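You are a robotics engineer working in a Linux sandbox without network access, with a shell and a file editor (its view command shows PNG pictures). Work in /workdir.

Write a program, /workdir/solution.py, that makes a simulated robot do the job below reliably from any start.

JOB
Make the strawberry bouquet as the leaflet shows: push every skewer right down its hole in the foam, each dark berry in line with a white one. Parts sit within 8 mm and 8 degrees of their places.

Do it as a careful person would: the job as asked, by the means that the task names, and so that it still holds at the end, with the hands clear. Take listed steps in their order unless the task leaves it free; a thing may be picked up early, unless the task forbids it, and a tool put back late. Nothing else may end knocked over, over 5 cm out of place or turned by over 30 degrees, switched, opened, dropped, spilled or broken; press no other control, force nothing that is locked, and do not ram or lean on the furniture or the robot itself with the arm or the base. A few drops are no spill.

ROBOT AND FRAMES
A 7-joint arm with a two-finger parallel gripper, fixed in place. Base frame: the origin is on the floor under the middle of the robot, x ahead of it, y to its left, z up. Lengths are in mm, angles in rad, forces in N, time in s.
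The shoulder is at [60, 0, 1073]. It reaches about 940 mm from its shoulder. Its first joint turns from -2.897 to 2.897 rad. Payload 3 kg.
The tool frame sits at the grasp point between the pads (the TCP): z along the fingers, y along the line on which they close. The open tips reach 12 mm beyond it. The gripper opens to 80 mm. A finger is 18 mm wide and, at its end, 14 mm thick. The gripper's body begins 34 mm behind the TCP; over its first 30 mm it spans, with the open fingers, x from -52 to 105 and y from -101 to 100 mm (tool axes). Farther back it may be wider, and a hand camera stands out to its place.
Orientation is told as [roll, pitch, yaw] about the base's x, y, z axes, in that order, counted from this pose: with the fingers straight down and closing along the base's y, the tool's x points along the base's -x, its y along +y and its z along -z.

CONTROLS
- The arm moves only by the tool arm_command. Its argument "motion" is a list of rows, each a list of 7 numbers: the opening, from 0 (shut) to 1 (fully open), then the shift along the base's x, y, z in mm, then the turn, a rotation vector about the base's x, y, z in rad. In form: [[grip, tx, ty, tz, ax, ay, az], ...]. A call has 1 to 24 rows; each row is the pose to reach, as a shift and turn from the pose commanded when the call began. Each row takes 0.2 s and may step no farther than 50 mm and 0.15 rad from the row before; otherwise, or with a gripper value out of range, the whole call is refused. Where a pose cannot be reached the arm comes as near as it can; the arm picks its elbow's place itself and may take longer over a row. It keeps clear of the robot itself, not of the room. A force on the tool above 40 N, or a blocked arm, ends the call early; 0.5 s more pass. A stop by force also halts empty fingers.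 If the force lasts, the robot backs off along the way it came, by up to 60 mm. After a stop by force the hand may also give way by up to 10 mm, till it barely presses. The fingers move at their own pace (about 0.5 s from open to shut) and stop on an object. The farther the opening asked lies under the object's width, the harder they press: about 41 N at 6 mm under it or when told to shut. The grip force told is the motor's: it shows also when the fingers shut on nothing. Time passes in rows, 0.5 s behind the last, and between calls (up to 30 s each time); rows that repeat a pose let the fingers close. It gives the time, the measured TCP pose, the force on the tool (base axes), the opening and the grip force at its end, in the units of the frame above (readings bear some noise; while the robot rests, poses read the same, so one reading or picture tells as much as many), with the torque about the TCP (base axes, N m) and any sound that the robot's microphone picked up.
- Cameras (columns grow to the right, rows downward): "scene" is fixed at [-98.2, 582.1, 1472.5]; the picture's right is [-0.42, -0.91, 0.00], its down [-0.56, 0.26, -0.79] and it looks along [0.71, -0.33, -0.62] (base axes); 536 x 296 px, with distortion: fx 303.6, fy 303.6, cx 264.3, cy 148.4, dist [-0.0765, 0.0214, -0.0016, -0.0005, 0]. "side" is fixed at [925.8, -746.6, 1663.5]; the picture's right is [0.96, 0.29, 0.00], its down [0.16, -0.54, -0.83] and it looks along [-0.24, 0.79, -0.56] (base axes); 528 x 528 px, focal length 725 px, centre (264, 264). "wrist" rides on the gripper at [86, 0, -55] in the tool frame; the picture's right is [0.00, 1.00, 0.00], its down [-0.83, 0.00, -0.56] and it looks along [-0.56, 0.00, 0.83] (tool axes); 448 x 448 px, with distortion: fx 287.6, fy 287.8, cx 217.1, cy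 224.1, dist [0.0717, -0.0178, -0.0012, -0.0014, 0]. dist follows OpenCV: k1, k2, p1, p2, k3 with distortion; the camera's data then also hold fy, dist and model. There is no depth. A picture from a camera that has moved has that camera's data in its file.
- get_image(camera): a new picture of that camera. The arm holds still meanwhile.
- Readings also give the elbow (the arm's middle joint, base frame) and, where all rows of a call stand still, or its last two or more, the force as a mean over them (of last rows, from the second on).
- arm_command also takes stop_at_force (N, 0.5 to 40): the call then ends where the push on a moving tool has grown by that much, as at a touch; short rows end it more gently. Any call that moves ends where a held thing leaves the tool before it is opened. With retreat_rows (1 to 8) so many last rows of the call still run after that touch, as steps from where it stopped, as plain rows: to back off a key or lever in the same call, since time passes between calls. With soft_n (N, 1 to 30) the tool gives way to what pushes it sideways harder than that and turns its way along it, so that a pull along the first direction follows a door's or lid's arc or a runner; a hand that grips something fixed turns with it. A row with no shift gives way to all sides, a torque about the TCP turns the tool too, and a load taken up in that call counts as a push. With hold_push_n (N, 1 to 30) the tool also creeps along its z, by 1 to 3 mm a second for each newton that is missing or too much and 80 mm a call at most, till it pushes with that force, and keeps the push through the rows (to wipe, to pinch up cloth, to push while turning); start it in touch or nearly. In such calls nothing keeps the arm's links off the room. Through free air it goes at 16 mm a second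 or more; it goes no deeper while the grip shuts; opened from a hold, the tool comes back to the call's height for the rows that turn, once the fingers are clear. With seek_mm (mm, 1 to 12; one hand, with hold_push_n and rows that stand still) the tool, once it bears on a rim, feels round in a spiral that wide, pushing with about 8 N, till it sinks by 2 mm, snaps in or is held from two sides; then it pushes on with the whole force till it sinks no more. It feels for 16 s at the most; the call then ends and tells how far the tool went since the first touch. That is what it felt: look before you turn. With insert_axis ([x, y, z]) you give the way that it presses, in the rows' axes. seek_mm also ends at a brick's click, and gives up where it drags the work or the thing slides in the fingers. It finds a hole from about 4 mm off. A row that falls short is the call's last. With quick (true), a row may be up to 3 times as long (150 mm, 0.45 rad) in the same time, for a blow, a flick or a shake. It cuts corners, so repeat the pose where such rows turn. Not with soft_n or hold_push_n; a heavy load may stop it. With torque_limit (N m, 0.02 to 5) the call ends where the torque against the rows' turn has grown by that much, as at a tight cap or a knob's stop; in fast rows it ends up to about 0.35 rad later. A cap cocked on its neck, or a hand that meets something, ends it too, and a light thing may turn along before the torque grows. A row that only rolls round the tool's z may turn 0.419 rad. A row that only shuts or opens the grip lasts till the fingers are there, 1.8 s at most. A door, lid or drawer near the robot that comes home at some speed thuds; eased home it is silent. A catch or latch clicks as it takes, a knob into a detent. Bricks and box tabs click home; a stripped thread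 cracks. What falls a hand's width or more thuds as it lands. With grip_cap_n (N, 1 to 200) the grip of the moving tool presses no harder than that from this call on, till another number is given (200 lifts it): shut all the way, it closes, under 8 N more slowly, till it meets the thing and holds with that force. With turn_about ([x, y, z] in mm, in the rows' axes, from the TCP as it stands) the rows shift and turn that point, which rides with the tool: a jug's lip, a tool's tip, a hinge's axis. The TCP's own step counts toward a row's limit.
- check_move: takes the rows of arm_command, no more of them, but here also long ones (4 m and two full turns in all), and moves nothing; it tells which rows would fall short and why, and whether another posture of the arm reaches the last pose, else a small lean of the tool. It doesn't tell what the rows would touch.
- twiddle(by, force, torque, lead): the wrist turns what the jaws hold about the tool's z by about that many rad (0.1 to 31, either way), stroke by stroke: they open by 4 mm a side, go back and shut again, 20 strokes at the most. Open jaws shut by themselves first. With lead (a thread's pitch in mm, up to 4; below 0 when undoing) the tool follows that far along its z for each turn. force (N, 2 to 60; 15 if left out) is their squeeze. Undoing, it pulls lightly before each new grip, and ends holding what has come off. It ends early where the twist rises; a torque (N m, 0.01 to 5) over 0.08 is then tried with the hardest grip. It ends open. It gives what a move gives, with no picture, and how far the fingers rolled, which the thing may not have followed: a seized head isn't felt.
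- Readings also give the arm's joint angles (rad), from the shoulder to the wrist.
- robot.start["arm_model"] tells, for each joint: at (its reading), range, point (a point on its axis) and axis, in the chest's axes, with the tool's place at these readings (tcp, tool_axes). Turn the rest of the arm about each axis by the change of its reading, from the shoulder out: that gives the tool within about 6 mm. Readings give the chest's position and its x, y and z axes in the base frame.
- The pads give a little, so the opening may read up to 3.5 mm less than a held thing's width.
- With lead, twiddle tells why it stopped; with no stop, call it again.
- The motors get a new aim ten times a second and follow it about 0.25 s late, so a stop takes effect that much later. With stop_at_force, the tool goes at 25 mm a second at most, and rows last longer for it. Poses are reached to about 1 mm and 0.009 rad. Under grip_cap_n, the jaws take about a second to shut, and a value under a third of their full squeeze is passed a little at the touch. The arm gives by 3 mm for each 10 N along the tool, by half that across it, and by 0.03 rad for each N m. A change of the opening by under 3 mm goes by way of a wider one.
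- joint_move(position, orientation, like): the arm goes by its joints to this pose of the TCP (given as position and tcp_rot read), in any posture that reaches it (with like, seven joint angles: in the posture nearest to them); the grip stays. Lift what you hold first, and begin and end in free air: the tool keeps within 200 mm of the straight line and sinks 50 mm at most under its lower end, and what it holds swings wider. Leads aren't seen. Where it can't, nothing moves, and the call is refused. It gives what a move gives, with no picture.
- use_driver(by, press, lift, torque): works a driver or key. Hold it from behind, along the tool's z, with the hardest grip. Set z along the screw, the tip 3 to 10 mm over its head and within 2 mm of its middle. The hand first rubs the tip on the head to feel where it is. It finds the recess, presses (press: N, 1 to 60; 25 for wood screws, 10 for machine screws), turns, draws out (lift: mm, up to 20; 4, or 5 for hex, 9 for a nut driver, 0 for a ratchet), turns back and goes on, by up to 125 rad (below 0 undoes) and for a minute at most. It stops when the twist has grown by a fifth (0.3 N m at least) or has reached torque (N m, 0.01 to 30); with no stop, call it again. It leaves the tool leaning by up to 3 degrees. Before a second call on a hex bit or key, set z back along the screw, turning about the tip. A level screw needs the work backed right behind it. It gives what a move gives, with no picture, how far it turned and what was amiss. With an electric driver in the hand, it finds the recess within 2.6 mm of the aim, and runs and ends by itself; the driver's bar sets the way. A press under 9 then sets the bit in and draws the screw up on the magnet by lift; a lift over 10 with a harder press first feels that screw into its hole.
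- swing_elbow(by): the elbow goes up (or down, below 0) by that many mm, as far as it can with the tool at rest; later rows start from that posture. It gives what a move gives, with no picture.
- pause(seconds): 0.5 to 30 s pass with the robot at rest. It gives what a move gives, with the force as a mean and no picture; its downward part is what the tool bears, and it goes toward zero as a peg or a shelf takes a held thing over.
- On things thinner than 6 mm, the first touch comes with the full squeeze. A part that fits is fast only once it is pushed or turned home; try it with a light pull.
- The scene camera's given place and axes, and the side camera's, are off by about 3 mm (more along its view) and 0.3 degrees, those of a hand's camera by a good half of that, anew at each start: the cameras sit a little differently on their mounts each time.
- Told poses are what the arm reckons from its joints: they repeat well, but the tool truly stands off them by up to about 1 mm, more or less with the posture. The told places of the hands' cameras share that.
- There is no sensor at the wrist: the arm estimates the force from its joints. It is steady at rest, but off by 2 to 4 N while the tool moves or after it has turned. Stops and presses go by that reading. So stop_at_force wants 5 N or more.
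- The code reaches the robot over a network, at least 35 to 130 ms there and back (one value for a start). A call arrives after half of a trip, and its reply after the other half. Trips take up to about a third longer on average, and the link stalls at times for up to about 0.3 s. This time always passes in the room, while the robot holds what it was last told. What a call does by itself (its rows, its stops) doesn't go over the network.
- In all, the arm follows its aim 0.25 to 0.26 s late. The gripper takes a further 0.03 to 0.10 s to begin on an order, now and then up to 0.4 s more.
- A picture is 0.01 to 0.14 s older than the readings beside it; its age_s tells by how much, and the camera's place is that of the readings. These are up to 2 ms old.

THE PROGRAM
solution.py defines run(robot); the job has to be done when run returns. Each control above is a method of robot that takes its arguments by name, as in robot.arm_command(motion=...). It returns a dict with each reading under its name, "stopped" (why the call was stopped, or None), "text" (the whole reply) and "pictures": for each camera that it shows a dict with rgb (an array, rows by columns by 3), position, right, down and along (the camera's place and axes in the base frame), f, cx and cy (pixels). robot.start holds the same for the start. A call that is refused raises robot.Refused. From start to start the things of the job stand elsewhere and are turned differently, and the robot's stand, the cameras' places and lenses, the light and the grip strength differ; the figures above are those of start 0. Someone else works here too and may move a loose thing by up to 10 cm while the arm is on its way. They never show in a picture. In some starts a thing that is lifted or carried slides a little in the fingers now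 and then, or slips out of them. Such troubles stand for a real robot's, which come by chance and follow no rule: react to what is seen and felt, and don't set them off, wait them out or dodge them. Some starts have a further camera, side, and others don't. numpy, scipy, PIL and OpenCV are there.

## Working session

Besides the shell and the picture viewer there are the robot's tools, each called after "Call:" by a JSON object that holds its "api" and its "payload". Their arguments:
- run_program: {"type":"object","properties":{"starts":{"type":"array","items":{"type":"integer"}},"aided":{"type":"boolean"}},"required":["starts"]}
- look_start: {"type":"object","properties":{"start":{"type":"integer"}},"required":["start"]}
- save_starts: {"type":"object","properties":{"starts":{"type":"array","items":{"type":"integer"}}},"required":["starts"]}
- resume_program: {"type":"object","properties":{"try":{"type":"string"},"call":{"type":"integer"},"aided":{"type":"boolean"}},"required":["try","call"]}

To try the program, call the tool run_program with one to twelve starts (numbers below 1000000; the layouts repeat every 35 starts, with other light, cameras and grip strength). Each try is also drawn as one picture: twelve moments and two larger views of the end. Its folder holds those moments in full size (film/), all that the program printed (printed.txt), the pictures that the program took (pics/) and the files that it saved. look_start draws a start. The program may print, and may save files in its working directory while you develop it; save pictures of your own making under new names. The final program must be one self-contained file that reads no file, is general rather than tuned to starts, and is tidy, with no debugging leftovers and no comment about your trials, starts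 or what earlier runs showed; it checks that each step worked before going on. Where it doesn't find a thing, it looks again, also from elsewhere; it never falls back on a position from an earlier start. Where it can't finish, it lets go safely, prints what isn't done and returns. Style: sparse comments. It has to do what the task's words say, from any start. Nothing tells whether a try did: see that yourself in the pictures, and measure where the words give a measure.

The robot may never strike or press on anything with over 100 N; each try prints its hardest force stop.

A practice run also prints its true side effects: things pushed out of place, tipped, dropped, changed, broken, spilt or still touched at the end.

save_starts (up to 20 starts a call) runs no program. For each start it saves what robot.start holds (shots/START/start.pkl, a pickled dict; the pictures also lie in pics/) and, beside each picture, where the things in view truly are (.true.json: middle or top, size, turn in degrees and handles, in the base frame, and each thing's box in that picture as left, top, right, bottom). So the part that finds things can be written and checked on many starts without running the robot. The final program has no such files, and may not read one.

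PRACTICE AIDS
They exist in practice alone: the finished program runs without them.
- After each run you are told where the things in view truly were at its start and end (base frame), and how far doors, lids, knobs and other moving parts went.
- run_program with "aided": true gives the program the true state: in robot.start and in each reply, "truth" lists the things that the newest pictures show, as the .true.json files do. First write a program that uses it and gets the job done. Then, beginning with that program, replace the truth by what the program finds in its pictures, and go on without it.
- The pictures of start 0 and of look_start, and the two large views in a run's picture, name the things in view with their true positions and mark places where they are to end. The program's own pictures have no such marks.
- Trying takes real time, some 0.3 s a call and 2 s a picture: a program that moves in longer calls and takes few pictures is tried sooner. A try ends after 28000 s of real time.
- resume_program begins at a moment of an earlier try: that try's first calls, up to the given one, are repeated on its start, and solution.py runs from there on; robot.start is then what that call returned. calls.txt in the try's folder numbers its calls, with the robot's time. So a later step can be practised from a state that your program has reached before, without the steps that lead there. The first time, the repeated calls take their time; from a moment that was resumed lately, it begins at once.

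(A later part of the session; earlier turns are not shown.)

Call:
{"api": "run_program", "payload": {"starts": [1,3,5,7,8,18], "aided": true}}

```text
start 1: the program ran to its end; ended at 377 s after 246 calls; force stops 0; side effects: none; picture: runs/008_start1/film.png
truly, at the start (base frame, mm): weighted tin planter pot middle [637.0, 301.0, 799.0], turned -32.0 degrees; heart pick middle [769.0, 42.0, 857.0], turned -50.0 degrees; pearl berry pop middle [424.0, 495.0, 837.0], turned -52.0 degrees; pearl berry pop middle [517.0, 377.0, 837.0], turned -52.0 degrees; pearl berry pop middle [727.0, 154.0, 837.0], turned -50.0 degrees; pearl berry pop middle [824.0, 40.0, 837.0], turned -50.0 degrees; pink berry pop middle [361.0, 446.0, 819.0], turned -52.0 degrees; dark berry pop middle [714.0, 46.0, 819.0], turned -50.0 degrees; pink berry pop middle [407.0, 387.0, 819.0], turned -52.0 degrees; dark berry pop middle [666.0, 103.0, 819.0], turned -50.0 degrees; pink berry pop middle [454.0, 328.0, 819.0], turned -52.0 degrees; dark berry pop middle [470.0, 436.0, 819.0], turned -52.0 degrees; pink berry pop middle [763.0, -12.0, 819.0], turned -50.0 degrees; dark berry pop middle [776.0, 97.0, 819.0], turned -50.0 degrees
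truly, at the end (base frame, mm): weighted tin planter pot middle [637.0, 301.0, 799.0], turned -32.0 degrees; heart pick middle [640.0, 303.0, 933.0], turned -33.0 degrees; pearl berry pop middle [646.0, 261.0, 909.0], turned -91.0 degrees; pearl berry pop middle [628.0, 342.0, 909.0], turned -70.0 degrees; pearl berry pop middle [728.0, 154.0, 837.0], turned -55.0 degrees; pearl berry pop middle [597.0, 292.0, 909.0], turned -25.0 degrees; pink berry pop middle [693.0, 267.0, 886.0], turned -34.0 degrees; dark berry pop middle [701.0, 317.0, 886.0], turned -90.0 degrees; pink berry pop middle [602.0, 246.0, 886.0], turned -80.0 degrees; dark berry pop middle [573.0, 286.0, 886.0], turned -55.0 degrees; pink berry pop middle [672.0, 357.0, 886.0], turned 87.0 degrees; dark berry pop middle [652.0, 238.0, 886.0], turned 154.0 degrees; pink berry pop middle [581.0, 336.0, 886.0], turned -141.0 degrees; dark berry pop middle [622.0, 365.0, 886.0], turned 49.0 degrees
truly, parts that move: pink treat box lid flap turns from 90 (shut) to 0 (open) degrees: 0 at the start, 0 to 0 on the way, 0 at the end
94.1 lift [ 0.  -1.1 47.6] [728.0, 154.0, 837.0] 1 exp tilt 0 6.2
  SLIP 96.5 tolook [-104.2  -25.2  122.4] [597.0, 291.0, 909.0] 15 exp tilt 0 0.0
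  SLIP 98.0 tohole [-131.7  -48.   185.5] [646.0, 261.0, 909.0] 15 exp tilt 14 0.0
  SLIP 101.4 tohole [-127.2  -68.9  248.4] [646.0, 261.0, 909.0] 15 exp tilt 14 0.0
  SLIP 103.7 enter [-126.4  -12.   237.6] [597.0, 291.0, 909.0] 15 exp tilt 14 0.0
  SLIP 105.8 push [-126.2  -12.2  202.6] [597.0, 291.0, 909.0] 15 exp tilt 14 0.0
   w 35.0 F 2.2 err [-29.1 -48.8  -0.5] 15  [0.099, 0.305, 0.342, 1.159, -0.056, 1.93, -0.569]
white t 108.9 from [517. 377.] hole 2 lean 0 gaps 24 19 short 0 rolls -0.8 -0.6 cpu 0.1
   w 35.0 F 6.9 err [-0.2  1.9 -0.5] 15  [0.251, 0.525, 0.504, 1.478, -0.475, 1.34, -0.347]
pink t 137.7 from [454. 328.] hole 6 lean -15 gaps 21 16 short 24 rolls -0.8 -3.3 cpu 0.3
  SLIP 146.8 lift [-3.1 -0.4 10.3] [454.0, 328.0, 860.0] 0 exp tilt 0 34.2
   slid [672.0, 357.0, 886.0] 27
   w 35.0 F 0.5 err [ 0.9  1.4 -0.6] 27  [0.379, 1.038, 0.583, 0.7, -0.639, 1.674, -3.082]
pink t 166.6 from [763. -12.] hole 7 lean 0 gaps 22 15 short 0 rolls -1.4 0.9 cpu 0.3
   w 35.0 F 5.3 err [-1.4  0.9 -0.6] 27  [0.178, 0.251, 0.593, 2.046, -0.759, 0.911, 1.442]
pink t 192.4 from [361. 446.] hole 5 lean 0 gaps 22 15 short 0 rolls -0.9 -1.9 cpu 0.2
   w 35.0 F 4.2 err [ 1.4  0.1 -0.6] 27  [-0.099, 1.007, 0.728, 0.892, -0.223, 1.663, -1.792]
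pink t 219.7 from [407. 387.] hole 8 lean 0 gaps 34 16 short 0 rolls -0.5 -0.6 cpu 0.1
   w 35.0 F 8.9 err [-0.9 -0.4 -0.6] 27  [-0.314, 0.023, 0.677, 2.381, 0.623, 0.447, -1.004]
dark t 241.4 from [714.  46.] hole 9 lean 20 gaps 22 14 short 34 rolls -1.4 -0.3 cpu 0.4
  SLIP 257.7 tohole [-2.4  0.3  1. ] [664.0, 222.0, 1214.0] 15 exp tilt 17 34.8
   slid [701.0, 317.0, 886.0] 27
   w 35.0 F 4.4 err [ 1.2  1.5 -0.6] 27  [0.225, 0.918, 0.318, 0.888, -0.04, 1.471, -0.297]
dark t 273.9 from [470. 436.] hole 12 lean -10 gaps 38 11 short 0 rolls -0.5 1.6 cpu 0.3
   w 35.0 F 6.5 err [ 0.5 -0.2 -0.6] 27  [0.08, 0.372, 0.079, 1.827, 0.686, 1.096, 1.168]
dark t 304.7 from [666. 103.] hole 11 lean 30 gaps 25 12 short 0 rolls -0.5 0.3 cpu 0.2
  SLIP 331.1 tohole [-1.6  0.7  0.1] [550.0, 283.0, 939.0] 27 exp tilt 26 34.8
   w 35.0 F 11.1 err [-1.2 -0.5 -0.6] 27  [-0.908, -1.03, 1.627, 2.471, 2.358, 0.461, -1.475]
dark t 340.4 from [776.  97.] hole 10 lean -10 gaps 19 11 short 0 rolls 0.1 -1.1 cpu 0.1
   w 35.0 F 4.8 err [-0.5  1.2 -0.6] 27  [-1.754, -1.014, 2.122, 1.196, 0.222, 1.518, -1.239]

start 3: the program ran to its end; ended at 395 s after 252 calls; force stops 0; side effects: none; picture: runs/008_start3/film.png
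truly, at the start (base frame, mm): weighted tin planter pot middle [611.0, 333.0, 799.0], turned -35.0 degrees; heart pick middle [810.0, 140.0, 857.0], turned -19.0 degrees; pearl berry pop middle [393.0, 554.0, 837.0], turned -48.0 degrees; pearl berry pop middle [494.0, 443.0, 837.0], turned -48.0 degrees; pearl berry pop middle [716.0, 214.0, 837.0], turned -19.0 degrees; pearl berry pop middle [858.0, 167.0, 837.0], turned -19.0 degrees; pink berry pop middle [334.0, 501.0, 819.0], turned -48.0 degrees; dark berry pop middle [762.0, 115.0, 819.0], turned -19.0 degrees; pink berry pop middle [384.0, 445.0, 819.0], turned -48.0 degrees; dark berry pop middle [691.0, 139.0, 819.0], turned -19.0 degrees; pink berry pop middle [434.0, 389.0, 819.0], turned -48.0 degrees; dark berry pop middle [444.0, 499.0, 819.0], turned -48.0 degrees; pink berry pop middle [833.0, 91.0, 819.0], turned -19.0 degrees; dark berry pop middle [787.0, 191.0, 819.0], turned -19.0 degrees
truly, at the end (base frame, mm): weighted tin planter pot middle [612.0, 334.0, 799.0], turned -38.0 degrees; heart pick middle [615.0, 333.0, 933.0], turned -37.0 degrees; pearl berry pop middle [571.0, 328.0, 909.0], turned -78.0 degrees; pearl berry pop middle [653.0, 339.0, 909.0], turned -78.0 degrees; pearl berry pop middle [607.0, 375.0, 909.0], turned 30.0 degrees; pearl berry pop middle [617.0, 293.0, 909.0], turned 4.0 degrees; pink berry pop middle [658.0, 397.0, 907.0], turned 62.0 degrees; dark berry pop middle [604.0, 399.0, 886.0], turned 39.0 degrees; pink berry pop middle [572.0, 282.0, 886.0], turned -82.0 degrees; dark berry pop middle [620.0, 269.0, 886.0], turned 35.0 degrees; pink berry pop middle [560.0, 374.0, 886.0], turned -6.0 degrees; dark berry pop middle [677.0, 342.0, 886.0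], turned -90.0 degrees; pink berry pop middle [664.0, 294.0, 886.0], turned 99.0 degrees; dark berry pop middle [547.0, 326.0, 886.0], turned 82.0 degrees; bouquet leaflet middle [818.0, 451.0, 863.0], turned -54.0 degrees
truly, parts that move: light switch rocker turns from -7 (shut) to 7 (open) degrees: 7 at the start, 7 to 7 on the way, 7 at the end; pink treat box lid flap turns from 90 (shut) to 0 (open) degrees: 0 at the start, 0 to 0 on the way, 0 at the end
0.8  2.5 -0.5] 16  [0.415, 0.52, 0.368, 1.447, -0.396, 1.361, -0.463]
white t 119.2 from [494. 443.] hole 1 lean -5 gaps 22 17 short 0 rolls -0.8 -0.6 cpu 0.1
  SLIP 129.4 tolook [ 1.1 -1.  -1. ] [495.0, 232.0, 1026.0] 6 exp tilt 5 34.8
  SLIP 136.6 enter [-0.4 -1.4 -0.4] [656.0, 341.0, 941.0] 13 exp tilt 14 34.8
   w 34.8 F 4.6 err [ 2.5  1.2 -0.5] 16  [0.363, 0.885, 0.302, 0.794, -0.185, 1.785, -0.546]
pink t 142.4 from [334. 501.] hole 6 lean -15 gaps 19 16 short 24 rolls -0.7 -3.2 cpu 0.3
  SLIP 152.3 lift [-2.4  7.4 10. ] [327.0, 499.0, 861.0] 8 exp tilt 0 35.1
   slid [656.0, 403.0, 912.0] 30
  !! 172.2 press [] [7.1, 6.7, 24.2] 0.0
   w 35.5 F 25.9 err [ 6.  13.2 20.4] 29  [0.49, 1.033, 0.469, 0.679, -0.525, 1.676, -2.993]
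pink t 173.4 from [833.  91.] hole 5 lean 0 gaps 22 15 short 0 rolls 0.1 -1.8 cpu 0.3
   w 34.8 F 5.5 err [ 1.2 -0.  -0.6] 27  [0.113, 0.771, 0.284, 1.143, 0.168, 1.515, -1.871]
pink t 207.9 from [434. 389.] hole 7 lean -5 gaps 21 14 short 0 rolls -0.6 -1.4 cpu 0.2
   w 35.1 F 5.8 err [-2.2  0.  -0.6] 27  [0.485, 0.288, 0.387, 1.96, -0.768, 1.044, -0.873]
pink t 236.1 from [384. 445.] hole 8 lean 0 gaps 26 19 short 0 rolls -0.7 -0.6 cpu 0.1
  SLIP 246.8 tolook [-0.1 -3.2  0.3] [503.0, 240.0, 1049.0] 2 exp tilt 0 34.8
  SLIP 254.4 push [ 1.7 -1.8 -0. ] [572.0, 282.0, 887.0] 25 exp tilt 26 34.8
   w 35.1 F 8.0 err [-2.  -0.2 -0.6] 27  [0.255, -0.033, 0.222, 2.456, 0.625, 0.375, -1.028]
dark t 258.2 from [444. 499.] hole 9 lean 15 gaps 33 14 short 34 rolls -0.6 -0.2 cpu 0.4
   slid [687.0, 347.0, 906.0] 29
   w 35.1 F 6.0 err [ 1.5 -0.2 -0.6] 27  [0.349, 1.004, 0.209, 0.71, 0.024, 1.618, -0.22]
dark t 287.8 from [787. 191.] hole 11 lean 0 gaps 19 10 short 0 rolls -1.0 -2.3 cpu 0.3
  SLIP 296.3 lift [0.2 0.4 6.2] [786.0, 191.0, 865.0] 0 exp tilt 0 35.5
   w 35.5 F 7.1 err [-1.5  1.2  0.4] 27  [-0.393, -0.098, 1.019, 2.48, -0.374, 0.325, -2.026]
dark t 317.5 from [691. 139.] hole 12 lean 30 gaps 22 12 short 0 rolls -0.4 -1.4 cpu 0.2
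  SLIP 344.3 tohole [-2.2  0.1  1. ] [614.0, 241.0, 980.0] 22 exp tilt 19 34.8
   w 35.1 F 10.5 err [-0.1 -1.4 -0.6] 27  [-0.356, 0.335, 0.536, 2.049, 1.031, 0.984, -2.035]
dark t 356.1 from [762. 115.] hole 10 lean -10 gaps 57 11 short 0 rolls -0.5 -1.0 cpu 0.1
  SLIP 375.1 tohole [ 0.4  2.4 -0. ] [533.0, 473.0, 1019.0] 5 exp tilt 6 35.5
  SLIP 382.1 enter [-1.6  2.6  0.2] [603.0, 413.0, 919.0] 26 exp tilt 26 35.1
   w 35.5 F 7.4 err [ 3.1  2.4 -0.6] 27  [0.737, 0.906, 0.197, 0.913, -0.618, 1.775, -0.791]

start 5: the program ran to its end; ended at 402 s after 244 calls; force stops 0; side effects: none; picture: runs/008_start5/film.png
truly, at the start (base frame, mm): weighted tin planter pot middle [599.0, 293.0, 799.0], turned -47.0 degrees; heart pick middle [863.0, 87.0, 857.0], turned -51.0 degrees; pearl berry pop middle [403.0, 480.0, 837.0], turned -43.0 degrees; pearl berry pop middle [512.0, 377.0, 837.0], turned -43.0 degrees; pearl berry pop middle [822.0, 200.0, 837.0], turned -51.0 degrees; pearl berry pop middle [918.0, 84.0, 837.0], turned -51.0 degrees; pink berry pop middle [348.0, 422.0, 819.0], turned -43.0 degrees; dark berry pop middle [808.0, 91.0, 819.0], turned -51.0 degrees; pink berry pop middle [403.0, 371.0, 819.0], turned -43.0 degrees; dark berry pop middle [761.0, 149.0, 819.0], turned -51.0 degrees; pink berry pop middle [457.0, 319.0, 819.0], turned -43.0 degrees; dark berry pop middle [457.0, 429.0, 819.0], turned -43.0 degrees; pink berry pop middle [856.0, 33.0, 819.0], turned -51.0 degrees; dark berry pop middle [870.0, 142.0, 819.0], turned -51.0 degrees
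truly, at the end (base frame, mm): weighted tin planter pot middle [597.0, 295.0, 799.0], turned -41.0 degrees; heart pick middle [598.0, 293.0, 933.0], turned -40.0 degrees; pearl berry pop middle [594.0, 336.0, 909.0], turned -60.0 degrees; pearl berry pop middle [638.0, 299.0, 909.0], turned -51.0 degrees; pearl berry pop middle [556.0, 292.0, 909.0], turned -44.0 degrees; pearl berry pop middle [599.0, 254.0, 909.0], turned -28.0 degrees; pink berry pop middle [639.0, 345.0, 886.0], turned 70.0 degrees; dark berry pop middle [662.0, 301.0, 886.0], turned -94.0 degrees; pink berry pop middle [646.0, 253.0, 886.0], turned 21.0 degrees; dark berry pop middle [592.0, 361.0, 886.0], turned 14.0 degrees; pink berry pop middle [547.0, 338.0, 886.0], turned -34.0 degrees; dark berry pop middle [531.0, 290.0, 886.0], turned 51.0 degrees; pink berry pop middle [554.0, 245.0, 886.0], turned 42.0 degrees; dark berry pop middle [601.0, 230.0, 886.0], turned -5.0 degrees; drying stand middle [430.0, 400.0, 753.0], turned -43.0 degrees
truly, parts that move: pink treat box right lid wing turns from 90 (shut) to 0 (open) degrees: 0 at the start, 0 to 0 on the way, 0 at the end; pink treat box lid flap turns from 90 (shut) to 0 (open) degrees: 0 at the start, 0 to 0 on the way, 0 at the end
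 -0.6 -0.3 cpu 0.3
   w 35.0 F 5.3 err [-1.9  0.6 -0.5] 15  [0.501, -0.056, 0.079, 2.323, -0.19, 0.604, -0.197]
white t 94.5 from [512. 377.] hole 1 lean -10 gaps 18 21 short 0 rolls -0.5 -0.5 cpu 0.2
   w 35.0 F 3.5 err [ 1.9  1.4 -0.5] 15  [0.415, 0.752, 0.037, 1.0, 0.007, 1.759, -0.478]
white t 119.6 from [403. 480.] hole 2 lean 0 gaps 30 14 short 0 rolls -0.6 -0.5 cpu 0.1
   w 35.0 F 5.1 err [ 0.6  1.9 -0.5] 15  [0.572, 0.442, 0.093, 1.531, -0.232, 1.328, -0.384]
pink t 145.0 from [348. 422.] hole 6 lean -10 gaps 28 12 short 0 rolls -1.0 -3.4 cpu 0.3
   w 35.0 F 6.0 err [ 0.9  1.1 -0.6] 27  [0.475, 0.951, 0.176, 0.778, -0.185, 1.698, -3.293]
pink t 170.3 from [856.  33.] hole 8 lean 5 gaps 19 21 short 0 rolls 0.6 -0.6 cpu 0.3
  SLIP 194.2 tolook [-1.   1.6  0.1] [488.0, 219.0, 1055.0] 5 exp tilt 5 34.5
  !! 202.1 push [] [-4.8, -1.7, 12.9] 34.5
   w 35.0 F 13.6 err [ 1.1 -2.1 -0.6] 27  [1.271, -0.195, -0.827, 2.649, 0.361, 0.122, -0.864]
pink t 206.0 from [457. 319.] hole 7 lean -10 gaps 18 19 short 0 rolls -1.1 -1.2 cpu 0.2
  SLIP 224.8 tohole [-0.7 -3.  -0.3] [523.0, 280.0, 1236.0] 37 exp tilt 35 35.2
   w 35.5 F 8.8 err [-1.2  0.6 -0.6] 27  [1.073, 0.293, -0.243, 1.946, -0.609, 1.115, -0.81]
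pink t 238.3 from [403. 371.] hole 5 lean 0 gaps 24 15 short 0 rolls -0.2 -1.7 cpu 0.1
   w 35.0 F 4.1 err [ 1.2 -0.6 -0.6] 27  [0.614, 0.604, -0.52, 1.48, 0.653, 1.463, -2.044]
dark t 264.4 from [808.  91.] hole 9 lean 5 gaps 22 13 short 24 rolls -1.3 -0.1 cpu 0.4
   slid [665.0, 293.0, 886.0] 27
   w 35.0 F 5.3 err [ 1.6  0.1 -0.6] 27  [0.602, 1.038, -0.6, 0.721, 0.648, 1.838, -0.3]
dark t 295.8 from [457. 429.] hole 11 lean -10 gaps 39 11 short 0 rolls -0.7 -2.4 cpu 0.3
  SLIP 319.0 tohole [ 2.6 -3.1 -0.1] [512.0, 298.0, 939.0] 28 exp tilt 26 34.5
  POT moved 324.9 push [600. 293.] {'name': 'weighted tin planter pot', 'centre': [597.0, 295.0, 799.0], 'size': [151.0, 151.0, 138.0], 'yaw': -40.0, 'tilt': 0, 'foot_top_z': [730.0, 868.0]}
   w 35.0 F 8.6 err [-4.6 -5.1 -0.6] 27  [1.07, -0.12, -0.48, 2.541, -1.208, 0.414, -1.518]
dark t 328.7 from [870. 142.] hole 12 lean 30 gaps 29 12 short 0 rolls -0.7 -1.4 cpu 0.2
   w 35.5 F 6.7 err [ 0.4 -0.8 -0.6] 27  [0.862, 0.297, -0.831, 2.147, 1.347, 1.248, -2.166]
dark t 361.5 from [761. 149.] hole 10 lean -10 gaps 18 11 short 0 rolls -0.3 -1.0 cpu 0.1
  SLIP 376.4 tolook [ 1.1  1.7 -0.1] [486.0, 182.0, 1035.0] 9 exp tilt 10 34.8
   w 35.0 F 7.1 err [ 0.6  1.8 -0.6] 27  [1.504, 1.333, -1.487, 1.161, 0.712, 1.74, -1.33]

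start 7: the program ran to its end; ended at 426 s after 279 calls; force stops 0; side effects: none; picture: runs/008_start7/film.png
truly, at the start (base frame, mm): weighted tin planter pot middle [677.0, 299.0, 799.0], turned -15.0 degrees; heart pick middle [757.0, 9.0, 857.0], turned -45.0 degrees; pearl berry pop middle [446.0, 531.0, 837.0], turned -62.0 degrees; pearl berry pop middle [516.0, 398.0, 837.0], turned -62.0 degrees; pearl berry pop middle [706.0, 117.0, 837.0], turned -45.0 degrees; pearl berry pop middle [812.0, 11.0, 837.0], turned -45.0 degrees; pink berry pop middle [376.0, 494.0, 819.0], turned -62.0 degrees; dark berry pop middle [702.0, 8.0, 819.0], turned -45.0 degrees; pink berry pop middle [410.0, 427.0, 819.0], turned -62.0 degrees; dark berry pop middle [649.0, 61.0, 819.0], turned -45.0 degrees; pink berry pop middle [445.0, 361.0, 819.0], turned -62.0 degrees; dark berry pop middle [481.0, 465.0, 819.0], turned -62.0 degrees; pink berry pop middle [755.0, -45.0, 819.0], turned -45.0 degrees; dark berry pop middle [759.0, 64.0, 819.0], turned -45.0 degrees; drying stand middle [446.0, 446.0, 753.0], turned -62.0 degrees
truly, at the end (base frame, mm): weighted tin planter pot middle [676.0, 300.0, 799.0], turned -14.0 degrees; heart pick middle [677.0, 302.0, 933.0], turned -13.0 degrees; pearl berry pop middle [698.0, 265.0, 909.0], turned -83.0 degrees; pearl berry pop middle [655.0, 335.0, 909.0], turned -73.0 degrees; pearl berry pop middle [641.0, 278.0, 909.0], turned -83.0 degrees; pearl berry pop middle [711.0, 322.0, 909.0], turned -14.0 degrees; pink berry pop middle [740.0, 284.0, 886.0], turned -114.0 degrees; dark berry pop middle [620.0, 266.0, 886.0], turned -33.0 degrees; pink berry pop middle [693.0, 363.0,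 886.0], turned -125.0 degrees; dark berry pop middle [733.0, 333.0, 886.0], turned -39.0 degrees; pink berry pop middle [661.0, 236.0, 886.0], turned -81.0 degrees; dark berry pop middle [642.0, 356.0, 886.0], turned -28.0 degrees; pink berry pop middle [613.0, 316.0, 886.0], turned -121.0 degrees; dark berry pop middle [710.0, 244.0, 886.0], turned -150.0 degrees; bouquet leaflet middle [865.0, 474.0, 863.0], turned -40.0 degrees
truly, parts that move: pink treat box lid flap turns from 90 (shut) to 0 (open) degrees: 0 at the start, 0 to 0 on the way, 0 at the end
9.3 tohole [] [-6.1, 6.6, -9.2] 0.0
  SLIP 209.3 tohole [ 72.  156.6 300.5] [447.0, 362.0, 819.0] 1 exp tilt 26 0.0
  SLIP 214.6 tohole [-104.    63.4  354.2] [741.0, 282.0, 886.0] 27 exp tilt 26 0.0
  !! 215.6 tohole ['out of reach, approached as far as the arm can: row 2 (row 2: the arm is stretched; short by 7.0 mm and 0.0 rad)'] [-6.2, 7.6, -7.6] 0.0
  SLIP 215.6 tohole [-100.7   61.3  355. ] [741.0, 282.0, 886.0] 27 exp tilt 26 0.0
  !! 217.8 enter ['out of reach, approached as far as the arm can: row 8 (row 8: the arm is stretched; short by 3.0 mm and 0.0 rad)'] [-0.4, -1.1, 0.6] 0.0
  SLIP 217.8 enter [-85.7  70.7 345.7] [741.0, 282.0, 886.0] 27 exp tilt 26 0.0
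SETBACK enter
  !! 222.6 enter ['out of reach, approached as far as the arm can: row 1 (row 1: the arm is stretched; short by 8.0 mm and 0.0 rad)'] [0.6, -0.7, -0.1] 69.7
[]
pink t 222.6 from [412. 428.] hole 6 lean 15 gaps 24 13 short 24 rolls -0.6 0.5 cpu 0.2
  SLIP 235.2 tolook [-0.8  2.1  1.2] [576.0, 253.0, 1065.0] 14 exp tilt 15 34.8
   slid [695.0, 362.0, 886.0] 27
   w 34.8 F 2.2 err [ 1.3  0.8 -0.6] 27  [0.752, 0.944, -0.173, 0.845, -0.278, 1.491, 0.534]
pink t 251.2 from [755. -45.] hole 7 lean 0 gaps 22 15 short 0 rolls -1.5 0.6 cpu 0.2
   w 35.0 F 6.8 err [-0.8  1.3 -0.6] 27  [0.449, 0.162, 0.178, 2.162, -0.667, 0.627, 1.038]
pink t 275.1 from [447. 362.] hole 8 lean 0 gaps 28 15 short 0 rolls -0.6 -0.8 cpu 0.1
   w 35.0 F 4.7 err [ 0.7 -0.8 -0.6] 27  [0.044, 0.222, 0.208, 2.077, 0.562, 0.695, -1.127]
dark t 297.3 from [649.  61.] hole 9 lean 30 gaps 22 9 short 34 rolls 0.0 0.2 cpu 0.3
   slid [735.0, 331.0, 887.0] 27
   w 35.0 F 4.6 err [ 2.2 -0.2 -0.6] 27  [0.654, 0.979, -0.333, 0.817, 0.122, 1.316, 0.194]
dark t 325.9 from [759.  64.] hole 12 lean -10 gaps 38 11 short 0 rolls -0.7 1.3 cpu 0.3
   w 35.4 F 4.9 err [ 0.8 -1.2 -0.6] 27  [0.379, 0.757, -0.375, 1.223, 0.806, 1.557, 0.972]
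dark t 353.4 from [702.   8.] hole 11 lean 30 gaps 97 12 short 0 rolls -0.6 -0.6 cpu 0.2
  !! 366.3 tolook [] [6.4, -8.2, 7.4] 35.0
  !! 372.8 tohole [] [7.5, -11.2, 10.4] 35.0
  SLIP 378.1 tohole [-2.8 -0.1  1.4] [591.0, 238.0, 998.0] 13 exp tilt 10 34.8
  SLIP 388.1 push [-1.8  0.8  0.3] [620.0, 265.0, 886.0] 28 exp tilt 26 34.8
   w 35.0 F 8.9 err [-1.2 -0.8 -0.6] 27  [0.705, 0.063, -0.237, 2.316, 2.48, 0.26, -2.7]
dark t 392.2 from [482. 464.] hole 10 lean -10 gaps 88 11 short 0 rolls -0.7 -1.4 cpu 0.1
   w 35.4 F 5.3 err [-0.8  0.8 -0.6] 27  [1.398, 0.759, -0.838, 1.508, -0.089, 1.175, -1.354]

start 8: the program ran to its end; ended at 366 s after 239 calls; force stops 0; side effects: none; picture: runs/008_start8/film.png
truly, at the start (base frame, mm): weighted tin planter pot middle [691.0, -258.0, 799.0], turned -106.0 degrees; heart pick middle [572.0, -552.0, 857.0], turned -93.0 degrees; pearl berry pop middle [676.0, 131.0, 837.0], turned -75.0 degrees; pearl berry pop middle [715.0, -14.0, 837.0], turned -75.0 degrees; pearl berry pop middle [618.0, -441.0, 837.0], turned -93.0 degrees; pearl berry pop middle [610.0, -591.0, 837.0], turned -93.0 degrees; pink berry pop middle [599.0, 110.0, 819.0], turned -75.0 degrees; dark berry pop middle [534.0, -512.0, 819.0], turned -93.0 degrees; pink berry pop middle [619.0, 37.0, 819.0], turned -75.0 degrees; dark berry pop middle [538.0, -437.0, 819.0], turned -93.0 degrees; pink berry pop middle [638.0, -35.0, 819.0], turned -75.0 degrees; dark berry pop middle [696.0, 58.0, 819.0], turned -75.0 degrees; pink berry pop middle [530.0, -587.0, 819.0], turned -93.0 degrees; dark berry pop middle [614.0, -516.0, 819.0], turned -93.0 degrees
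truly, at the end (base frame, mm): weighted tin planter pot middle [692.0, -259.0, 799.0], turned -107.0 degrees; heart pick middle [694.0, -259.0, 933.0], turned -106.0 degrees; pearl berry pop middle [711.0, -295.0, 909.0], turned -138.0 degrees; pearl berry pop middle [728.0, -240.0, 909.0], turned -104.0 degrees; pearl berry pop middle [655.0, -278.0, 909.0], turned -36.0 degrees; pearl berry pop middle [672.0, -223.0, 909.0], turned -88.0 degrees; pink berry pop middle [755.0, -277.0, 886.0], turned 15.0 degrees; dark berry pop middle [661.0, -201.0, 887.0], turned 39.0 degrees; pink berry pop middle [629.0, -241.0, 886.0], turned -105.0 degrees; dark berry pop middle [634.0, -290.0, 886.0], turned -36.0 degrees; pink berry pop middle [710.0, -196.0, 886.0], turned -75.0 degrees; dark berry pop middle [723.0, -317.0, 886.0], turned -139.0 degrees; pink berry pop middle [673.0, -322.0, 886.0], turned -75.0 degrees; dark berry pop middle [749.0, -227.0, 887.0], turned -68.0 degrees; bouquet leaflet middle [920.0, -296.0, 863.0], turned -84.0 degrees
truly, parts that move: pink treat box lid flap turns from 90 (shut) to 0 (open) degrees: 0 at the start, 0 to 0 on the way, 0 at the end
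heart t 19.7 from [ 572. -552.] hole 0 lean 0 gaps 32 165 short 0 rolls -0.8 -0.1 cpu 0.1
   w 53.8 F 5.9 err [ 2. -1.  0.] 1 -106.0 [-0.51, 0.415, 0.154, 1.442, -0.065, 1.288, -0.072]
white t 45.5 from [ 610. -591.] hole 3 lean 10 gaps 22 14 short 0 rolls -0.6 -0.2 cpu 0.3
   w 35.0 F 4.9 err [-0.   1.8 -0.5] 15  [-0.553, 0.138, 0.255, 2.11, -0.304, 0.564, 0.026]
white t 67.5 from [676. 131.] hole 1 lean 5 gaps 27 20 short 0 rolls -0.6 -0.1 cpu 0.2
   w 35.6 F 4.8 err [ 1.  -1.8 -0.5] 15  [-0.621, 0.785, 0.237, 0.99, -0.014, 1.494, -0.138]
white t 91.4 from [ 618. -441.] hole 4 lean 0 gaps 23 14 short 0 rolls -0.6 -1.5 cpu 0.2
   w 35.6 F 6.6 err [-1.8 -1.  -0.5] 15  [-0.88, 0.262, 0.391, 1.887, 0.141, 0.883, -1.546]
white t 111.4 from [715. -14.] hole 2 lean 0 gaps 22 14 short 0 rolls -0.6 -0.4 cpu 0.1
   w 35.0 F 6.5 err [ 1.8  0.  -0.5] 15  [-0.431, 0.826, 0.318, 0.922, -0.389, 1.616, -0.251]
pink t 134.5 from [599. 110.] hole 6 lean -30 gaps 27 13 short 24 rolls -1.0 -3.2 cpu 0.3
   slid [754.0, -277.0, 886.0] 27
   w 35.6 F 5.2 err [ 1.1 -1.2 -0.6] 27  [-0.419, 0.899, 0.084, 0.92, -0.065, 1.255, -3.211]
pink t 165.4 from [ 530. -587.] hole 5 lean 0 gaps 22 15 short 0 rolls -1.5 -1.5 cpu 0.3
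   w 35.0 F 1.9 err [-0.2 -1.4 -0.6] 27  [-0.525, 0.667, -0.195, 1.314, 0.548, 1.389, -1.775]
pink t 191.7 from [638. -35.] hole 7 lean -5 gaps 20 14 short 0 rolls -1.0 -1.1 cpu 0.2
   w 35.0 F 4.9 err [ 0.2  1.4 -0.6] 27  [0.051, 0.572, -0.178, 1.494, -0.445, 1.255, -0.846]
pink t 218.0 from [619.  37.] hole 8 lean 0 gaps 28 15 short 0 rolls -0.5 -0.5 cpu 0.1
   w 35.0 F 4.2 err [-1.4  0.2 -0.6] 27  [-0.145, 0.031, -0.248, 2.428, 0.211, 0.239, -0.639]
dark t 239.9 from [696.  58.] hole 9 lean 20 gaps 94 14 short 34 rolls -0.6 0.1 cpu 0.3
   slid [722.0, -317.0, 886.0] 27
   w 35.0 F 6.4 err [ 1.7 -2.1 -0.6] 27  [-0.426, 0.911, -0.229, 0.901, 0.421, 1.407, -0.087]
dark t 271.7 from [ 614. -516.] hole 10 lean 15 gaps 18 14 short 34 rolls -0.4 -0.2 cpu 0.3
   slid [749.0, -227.0, 887.0] 27
   w 35.0 F 7.5 err [0.1 1.7 0.4] 27  [-0.113, 0.888, -0.183, 0.932, -0.113, 1.412, -0.176]
dark t 298.6 from [ 538. -437.] hole 12 lean 30 gaps 22 12 short 0 rolls 0.0 -1.2 cpu 0.2
   w 35.0 F 5.6 err [-1.1 -0.7 -0.6] 27  [-0.295, 0.225, -0.405, 2.162, 1.496, 0.873, -2.049]
dark t 330.7 from [ 534. -512.] hole 11 lean -10 gaps 85 11 short 0 rolls -0.6 -2.2 cpu 0.1
   w 35.0 F 8.2 err [-0.7  1.1  0.4] 27  [0.127, 0.145, -0.349, 2.225, -0.913, 0.532, -1.557]

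start 18: the program ran to its end; ended at 295 s after 213 calls; force stops 0; side effects: none; picture: runs/008_start18/film.png
truly, at the start (base frame, mm): weighted tin planter pot middle [676.0, 316.0, 799.0], turned -42.0 degrees; heart pick middle [851.0, 95.0, 857.0], turned -68.0 degrees; pearl berry pop middle [393.0, 533.0, 837.0], turned -9.0 degrees; pearl berry pop middle [541.0, 509.0, 837.0], turned -9.0 degrees; pearl berry pop middle [846.0, 215.0, 837.0], turned -68.0 degrees; pearl berry pop middle [902.0, 75.0, 837.0], turned -68.0 degrees; pink berry pop middle [380.0, 454.0, 819.0], turned -9.0 degrees; dark berry pop middle [800.0, 115.0, 819.0], turned -68.0 degrees; pink berry pop middle [455.0, 442.0, 819.0], turned -9.0 degrees; dark berry pop middle [772.0, 185.0, 819.0], turned -68.0 degrees; pink berry pop middle [529.0, 431.0, 819.0], turned -9.0 degrees; dark berry pop middle [467.0, 521.0, 819.0], turned -9.0 degrees; pink berry pop middle [828.0, 46.0, 819.0], turned -68.0 degrees; dark berry pop middle [874.0, 145.0, 819.0], turned -68.0 degrees; drying stand middle [461.0, 483.0, 753.0], turned -9.0 degrees
truly, at the end (base frame, mm): weighted tin planter pot middle [676.0, 316.0, 799.0], turned -42.0 degrees; heart pick middle [678.0, 318.0, 933.0], turned -42.0 degrees; pearl berry pop middle [635.0, 314.0, 909.0], turned -45.0 degrees; pearl berry pop middle [674.0, 357.0, 909.0], turned -20.0 degrees; pearl berry pop middle [717.0, 319.0, 909.0], turned -64.0 degrees; pearl berry pop middle [678.0, 275.0, 909.0], turned -30.0 degrees; pink berry pop middle [721.0, 365.0, 886.0], turned -38.0 degrees; dark berry pop middle [800.0, 115.0, 819.0], turned -68.0 degrees; pink berry pop middle [628.0, 360.0, 886.0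], turned -10.0 degrees; dark berry pop middle [772.0, 185.0, 819.0], turned -68.0 degrees; pink berry pop middle [633.0, 268.0, 886.0], turned -50.0 degrees; dark berry pop middle [685.0, 426.0, 742.0], turned 178.0 degrees; pink berry pop middle [725.0, 272.0, 886.0], turned -11.0 degrees; dark berry pop middle [874.0, 145.0, 819.0], turned -68.0 degrees; bouquet leaflet middle [875.0, 451.0, 863.0], turned -45.0 degrees
truly, parts that move: pink treat box lid flap turns from 90 (shut) to 0 (open) degrees: 0 at the start, 0 to 0 on the way, 0 at the end
 !! 272.2 topick ['out of reach, approached as far as the arm can: row 1 (row 1: joint 7 at its end (1 is at the shoulder); short by 6.0 mm and 0.0 rad)'] [0.8, -1.5, -1.3] 70.0
[('dark', [685.0, 426.0, 742.0], 83)]
dark t 272.2 from [800. 115.] hole 10 lean 5 gaps 23 13 short 24 rolls -0.9 -0.5 cpu 0.3
  !! 273.8 topick ['out of reach, approached as far as the arm can: row 1 (row 1: joint 7 at its end (1 is at the shoulder); short by 9.0 mm and 0.122 rad)'] [0.9, -1.2, -0.7] 53.7
SETBACK stopped topick
  !! 278.4 topick ['out of reach, approached as far as the arm can: row 1 (row 1: joint 7 at its end (1 is at the shoulder); short by 7.0 mm and 0.0 rad)'] [0.8, -1.9, -1.9] 69.7
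[('dark', [685.0, 426.0, 742.0], 83)]
dark t 278.4 from [800. 115.] hole 10 lean 5 gaps 23 13 short 24 rolls -0.9 -0.5 cpu 0.3
  !! 280.0 topick ['out of reach, approached as far as the arm can: row 1 (row 1: joint 7 at its end (1 is at the shoulder); short by 9.0 mm and 0.122 rad)'] [0.9, -1.1, -1.4] 53.7
SETBACK stopped topick
  !! 284.6 topick ['out of reach, approached as far as the arm can: row 1 (row 1: joint 7 at its end (1 is at the shoulder); short by 7.0 mm and 0.0 rad)'] [0.6, -0.7, -0.7] 69.7
[('dark', [685.0, 426.0, 742.0], 83)]
dark t 284.6 from [800. 115.] hole 10 lean 5 gaps 23 13 short 24 rolls -0.9 -0.5 cpu 0.3
  !! 286.3 topick ['out of reach, approached as far as the arm can: row 1 (row 1: joint 7 at its end (1 is at the shoulder); short by 9.0 mm and 0.122 rad)'] [0.6, -0.9, -0.5] 53.7
SETBACK stopped topick
  !! 290.8 topick ['out of reach, approached as far as the arm can: row 1 (row 1: joint 7 at its end (1 is at the shoulder); short by 7.0 mm and 0.0 rad)'] [0.6, -1.5, -0.8] 69.5
[('dark', [685.0, 426.0, 742.0], 83)]
  !! 292.2 topick ['out of reach, approached as far as the arm can: row 1 (row 1: joint 7 at its end (1 is at the shoulder); short by 6.0 mm and 0.122 rad)'] [0.8, -1.4, -0.5] 79.6
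SETBACK stopped topick
[('weig', [676.0, 316.0, 799.0], 0), ('hear', [678.0, 318.0, 933.0], 1), ('pear', [635.0, 314.0, 909.0], 15), ('pear', [674.0, 357.0, 909.0], 15), ('pear', [717.0, 319.0, 909.0], 15), ('pear', [678.0, 275.0, 909.0], 15), ('pink', [721.0, 365.0, 886.0], 27), ('dark', [800.0, 115.0, 819.0], 1), ('pink', [628.0, 360.0, 886.0], 27), ('dark', [772.0, 185.0, 819.0], 1), ('pink', [633.0, 268.0, 886.0], 27), ('dark', [685.0, 426.0, 742.0], 83), ('pink', [725.0, 272.0, 886.0], 27), ('dark', [874.0, 145.0, 819.0], 1), ('bouq', [875.0, 451.0, 863.0], 0)]
```

```bash
cd /workdir; for s in 1 7 18; do echo == $s; grep -B2 -A1 -m3 -E "!!|SETBACK" runs/008_start$s/printed.txt | cut -c1-230 | head -14; done; python3 - <<'E'
import pickle,numpy as np
for s in (1,7):
    L=pickle.load(open(f'runs/008_start{s}/log.pkl','rb'))
    for i,e in enumerate(L):
        if 'move' in e and e['tag']=='lift' and e['move']['gripper_width']<20: print(s,i,{k:v for k,v in e['move'].items() if k not in('truth','text','chest axes','chest position','elbow')})
E
```

```text
== 1
   w 35.0 F 4.2 err [ 0.2 -1.9 -0.5] 15  [-0.024, 0.265, 0.361, 1.874, 0.244, 0.929, -0.661]
white t 85.7 from [727. 154.] hole 1 lean 0 gaps 31 26 short 0 rolls -1.2 -0.5 cpu 0.2
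  !! 94.1 lift ['stopped in row 6: the held thing left the tool; the commanded pose is now the measured one'] [0.2, -0.2, 0.8] 6.2
  SLIP 94.1 lift [ 0.  -1.1 47.6] [728.0, 154.0, 837.0] 1 exp tilt 0 6.2
== 7
  !! 20.6 start [] [7.2, -9.4, 5.0] 80.1
heart t 20.6 from [757.   9.] hole 0 lean 0 gaps 32 163 short 0 rolls -0.8 -0.9 cpu 0.1
--
   w 35.0 F 4.4 err [-0.5  2.1 -0.5] 15  [0.682, 0.466, -0.086, 1.522, -0.223, 1.183, -0.454]
pink t 133.9 from [376. 494.] hole 5 lean -25 gaps 38 15 short 24 rolls -0.7 -2.5 cpu 0.3
  !! 143.3 lift ['stopped in row 6: the held thing left the tool; the commanded pose is now the measured one'] [1.1, -1.0, 0.2] 0.0
  SLIP 143.3 lift [-21.8  -1.3  47.9] [377.0, 494.0, 819.0] 1 exp tilt 0 0.0
  SLIP 148.2 tolook [-249.5  -69.1  191.5] [447.0, 362.0, 819.0] 1 exp tilt 25 0.0
  !! 150.6 tohole ['out of reach, approached as far as the arm can: row 7 (row 7: the arm is stretched; short by 41.0 mm and 0.07 rad)'] [2.4, -3.5, 1.6] 0.0
  SLIP 150.6 tohole [ 17.1 244.5 316.6] [755.0, -45.0, 819.0] 1 exp tilt 19 0.0
== 18
   w 35.0 F 4.1 err [ 0.1 -0.1 -0.6] 27  [0.585, 0.089, -0.175, 2.311, 0.548, 0.38, -1.073]
dark t 229.8 from [467. 521.] hole 9 lean -30 gaps 137 7 short 34 rolls -0.7 -3.3 cpu 0.3
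  !! 249.0 tohole ['out of reach, approached as far as the arm can: row 22 (row 22: joint 7 at its end (1 is at the shoulder); short by 25.0 mm and 0.122 rad)'] [1.1, -2.1, -0.5] 35.0
SETBACK stopped tohole
  !! 252.8 tohole ['heard: thud'] [1.0, -1.5, -0.3] 70.0
  !! 253.6 tohole ['out of reach, approached as far as the arm can: row 1 (row 1: joint 7 at its end (1 is at the shoulder); short by 4.0 mm and 0.0 rad)'] [0.6, -1.3, -0.7] 70.0
1 65 {'stopped': 'stopped in row 6: the held thing left the tool; the commanded pose is now the measured one', 't': 94.1, 'position': [727.1, 153.6, 960.4], 'tcp_rot': [0.002, -0.003, 1.4], 'wrist_force': [0.2, -0.2, 0.8], 'moment': [0.18, -0.02, 0.05], 'gripper_width': 6.2, 'finger_force': 0.1, 'joint angles': [-0.01, 0.539, 0.283, 1.618, -0.166, 1.007, -1.077], "joints allow a turn about the tool's z of": [3.316, -2.967], 'stopped in row 6': 'the held thing left the tool; the commanded pose is now the measured one'}
7 96 {'stopped': 'stopped in row 6: the held thing left the tool; the commanded pose is now the measured one', 't': 143.3, 'position': [376.4, 496.0, 929.5], 'tcp_rot': [0.002, 0.436, 1.709], 'wrist_force': [1.1, -1.0, 0.2], 'moment': [0.0, -0.1, 0.18], 'gripper_width': 0.0, 'finger_force': 8.6, 'joint angles': [0.97, 0.487, 0.126, 1.731, -0.314, 1.309, -0.475], "joints allow a turn about the tool's z of": [3.316, -3.316], 'stopped in row 6': 'the held thing left the tool; the commanded pose is now the measured one'}
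7 132 {'stopped': 'stopped in row 6: the held thing left the tool; the commanded pose is now the measured one', 't': 198.1, 'position': [411.7, 426.9, 928.5], 'tcp_rot': [-0.002, -0.264, 1.36], 'wrist_force': [-4.2, 2.7, -3.1], 'moment': [-0.22, -0.55, -0.24], 'gripper_width': 0.0, 'finger_force': 1.7, 'joint angles': [0.838, 0.152, 0.042, 2.361, 0.288, 0.41, -0.733], "joints allow a turn about the tool's z of": [2.967, -2.967], 'stopped in row 6': 'the held thing left the tool; the commanded pose is now the measured one'}
```

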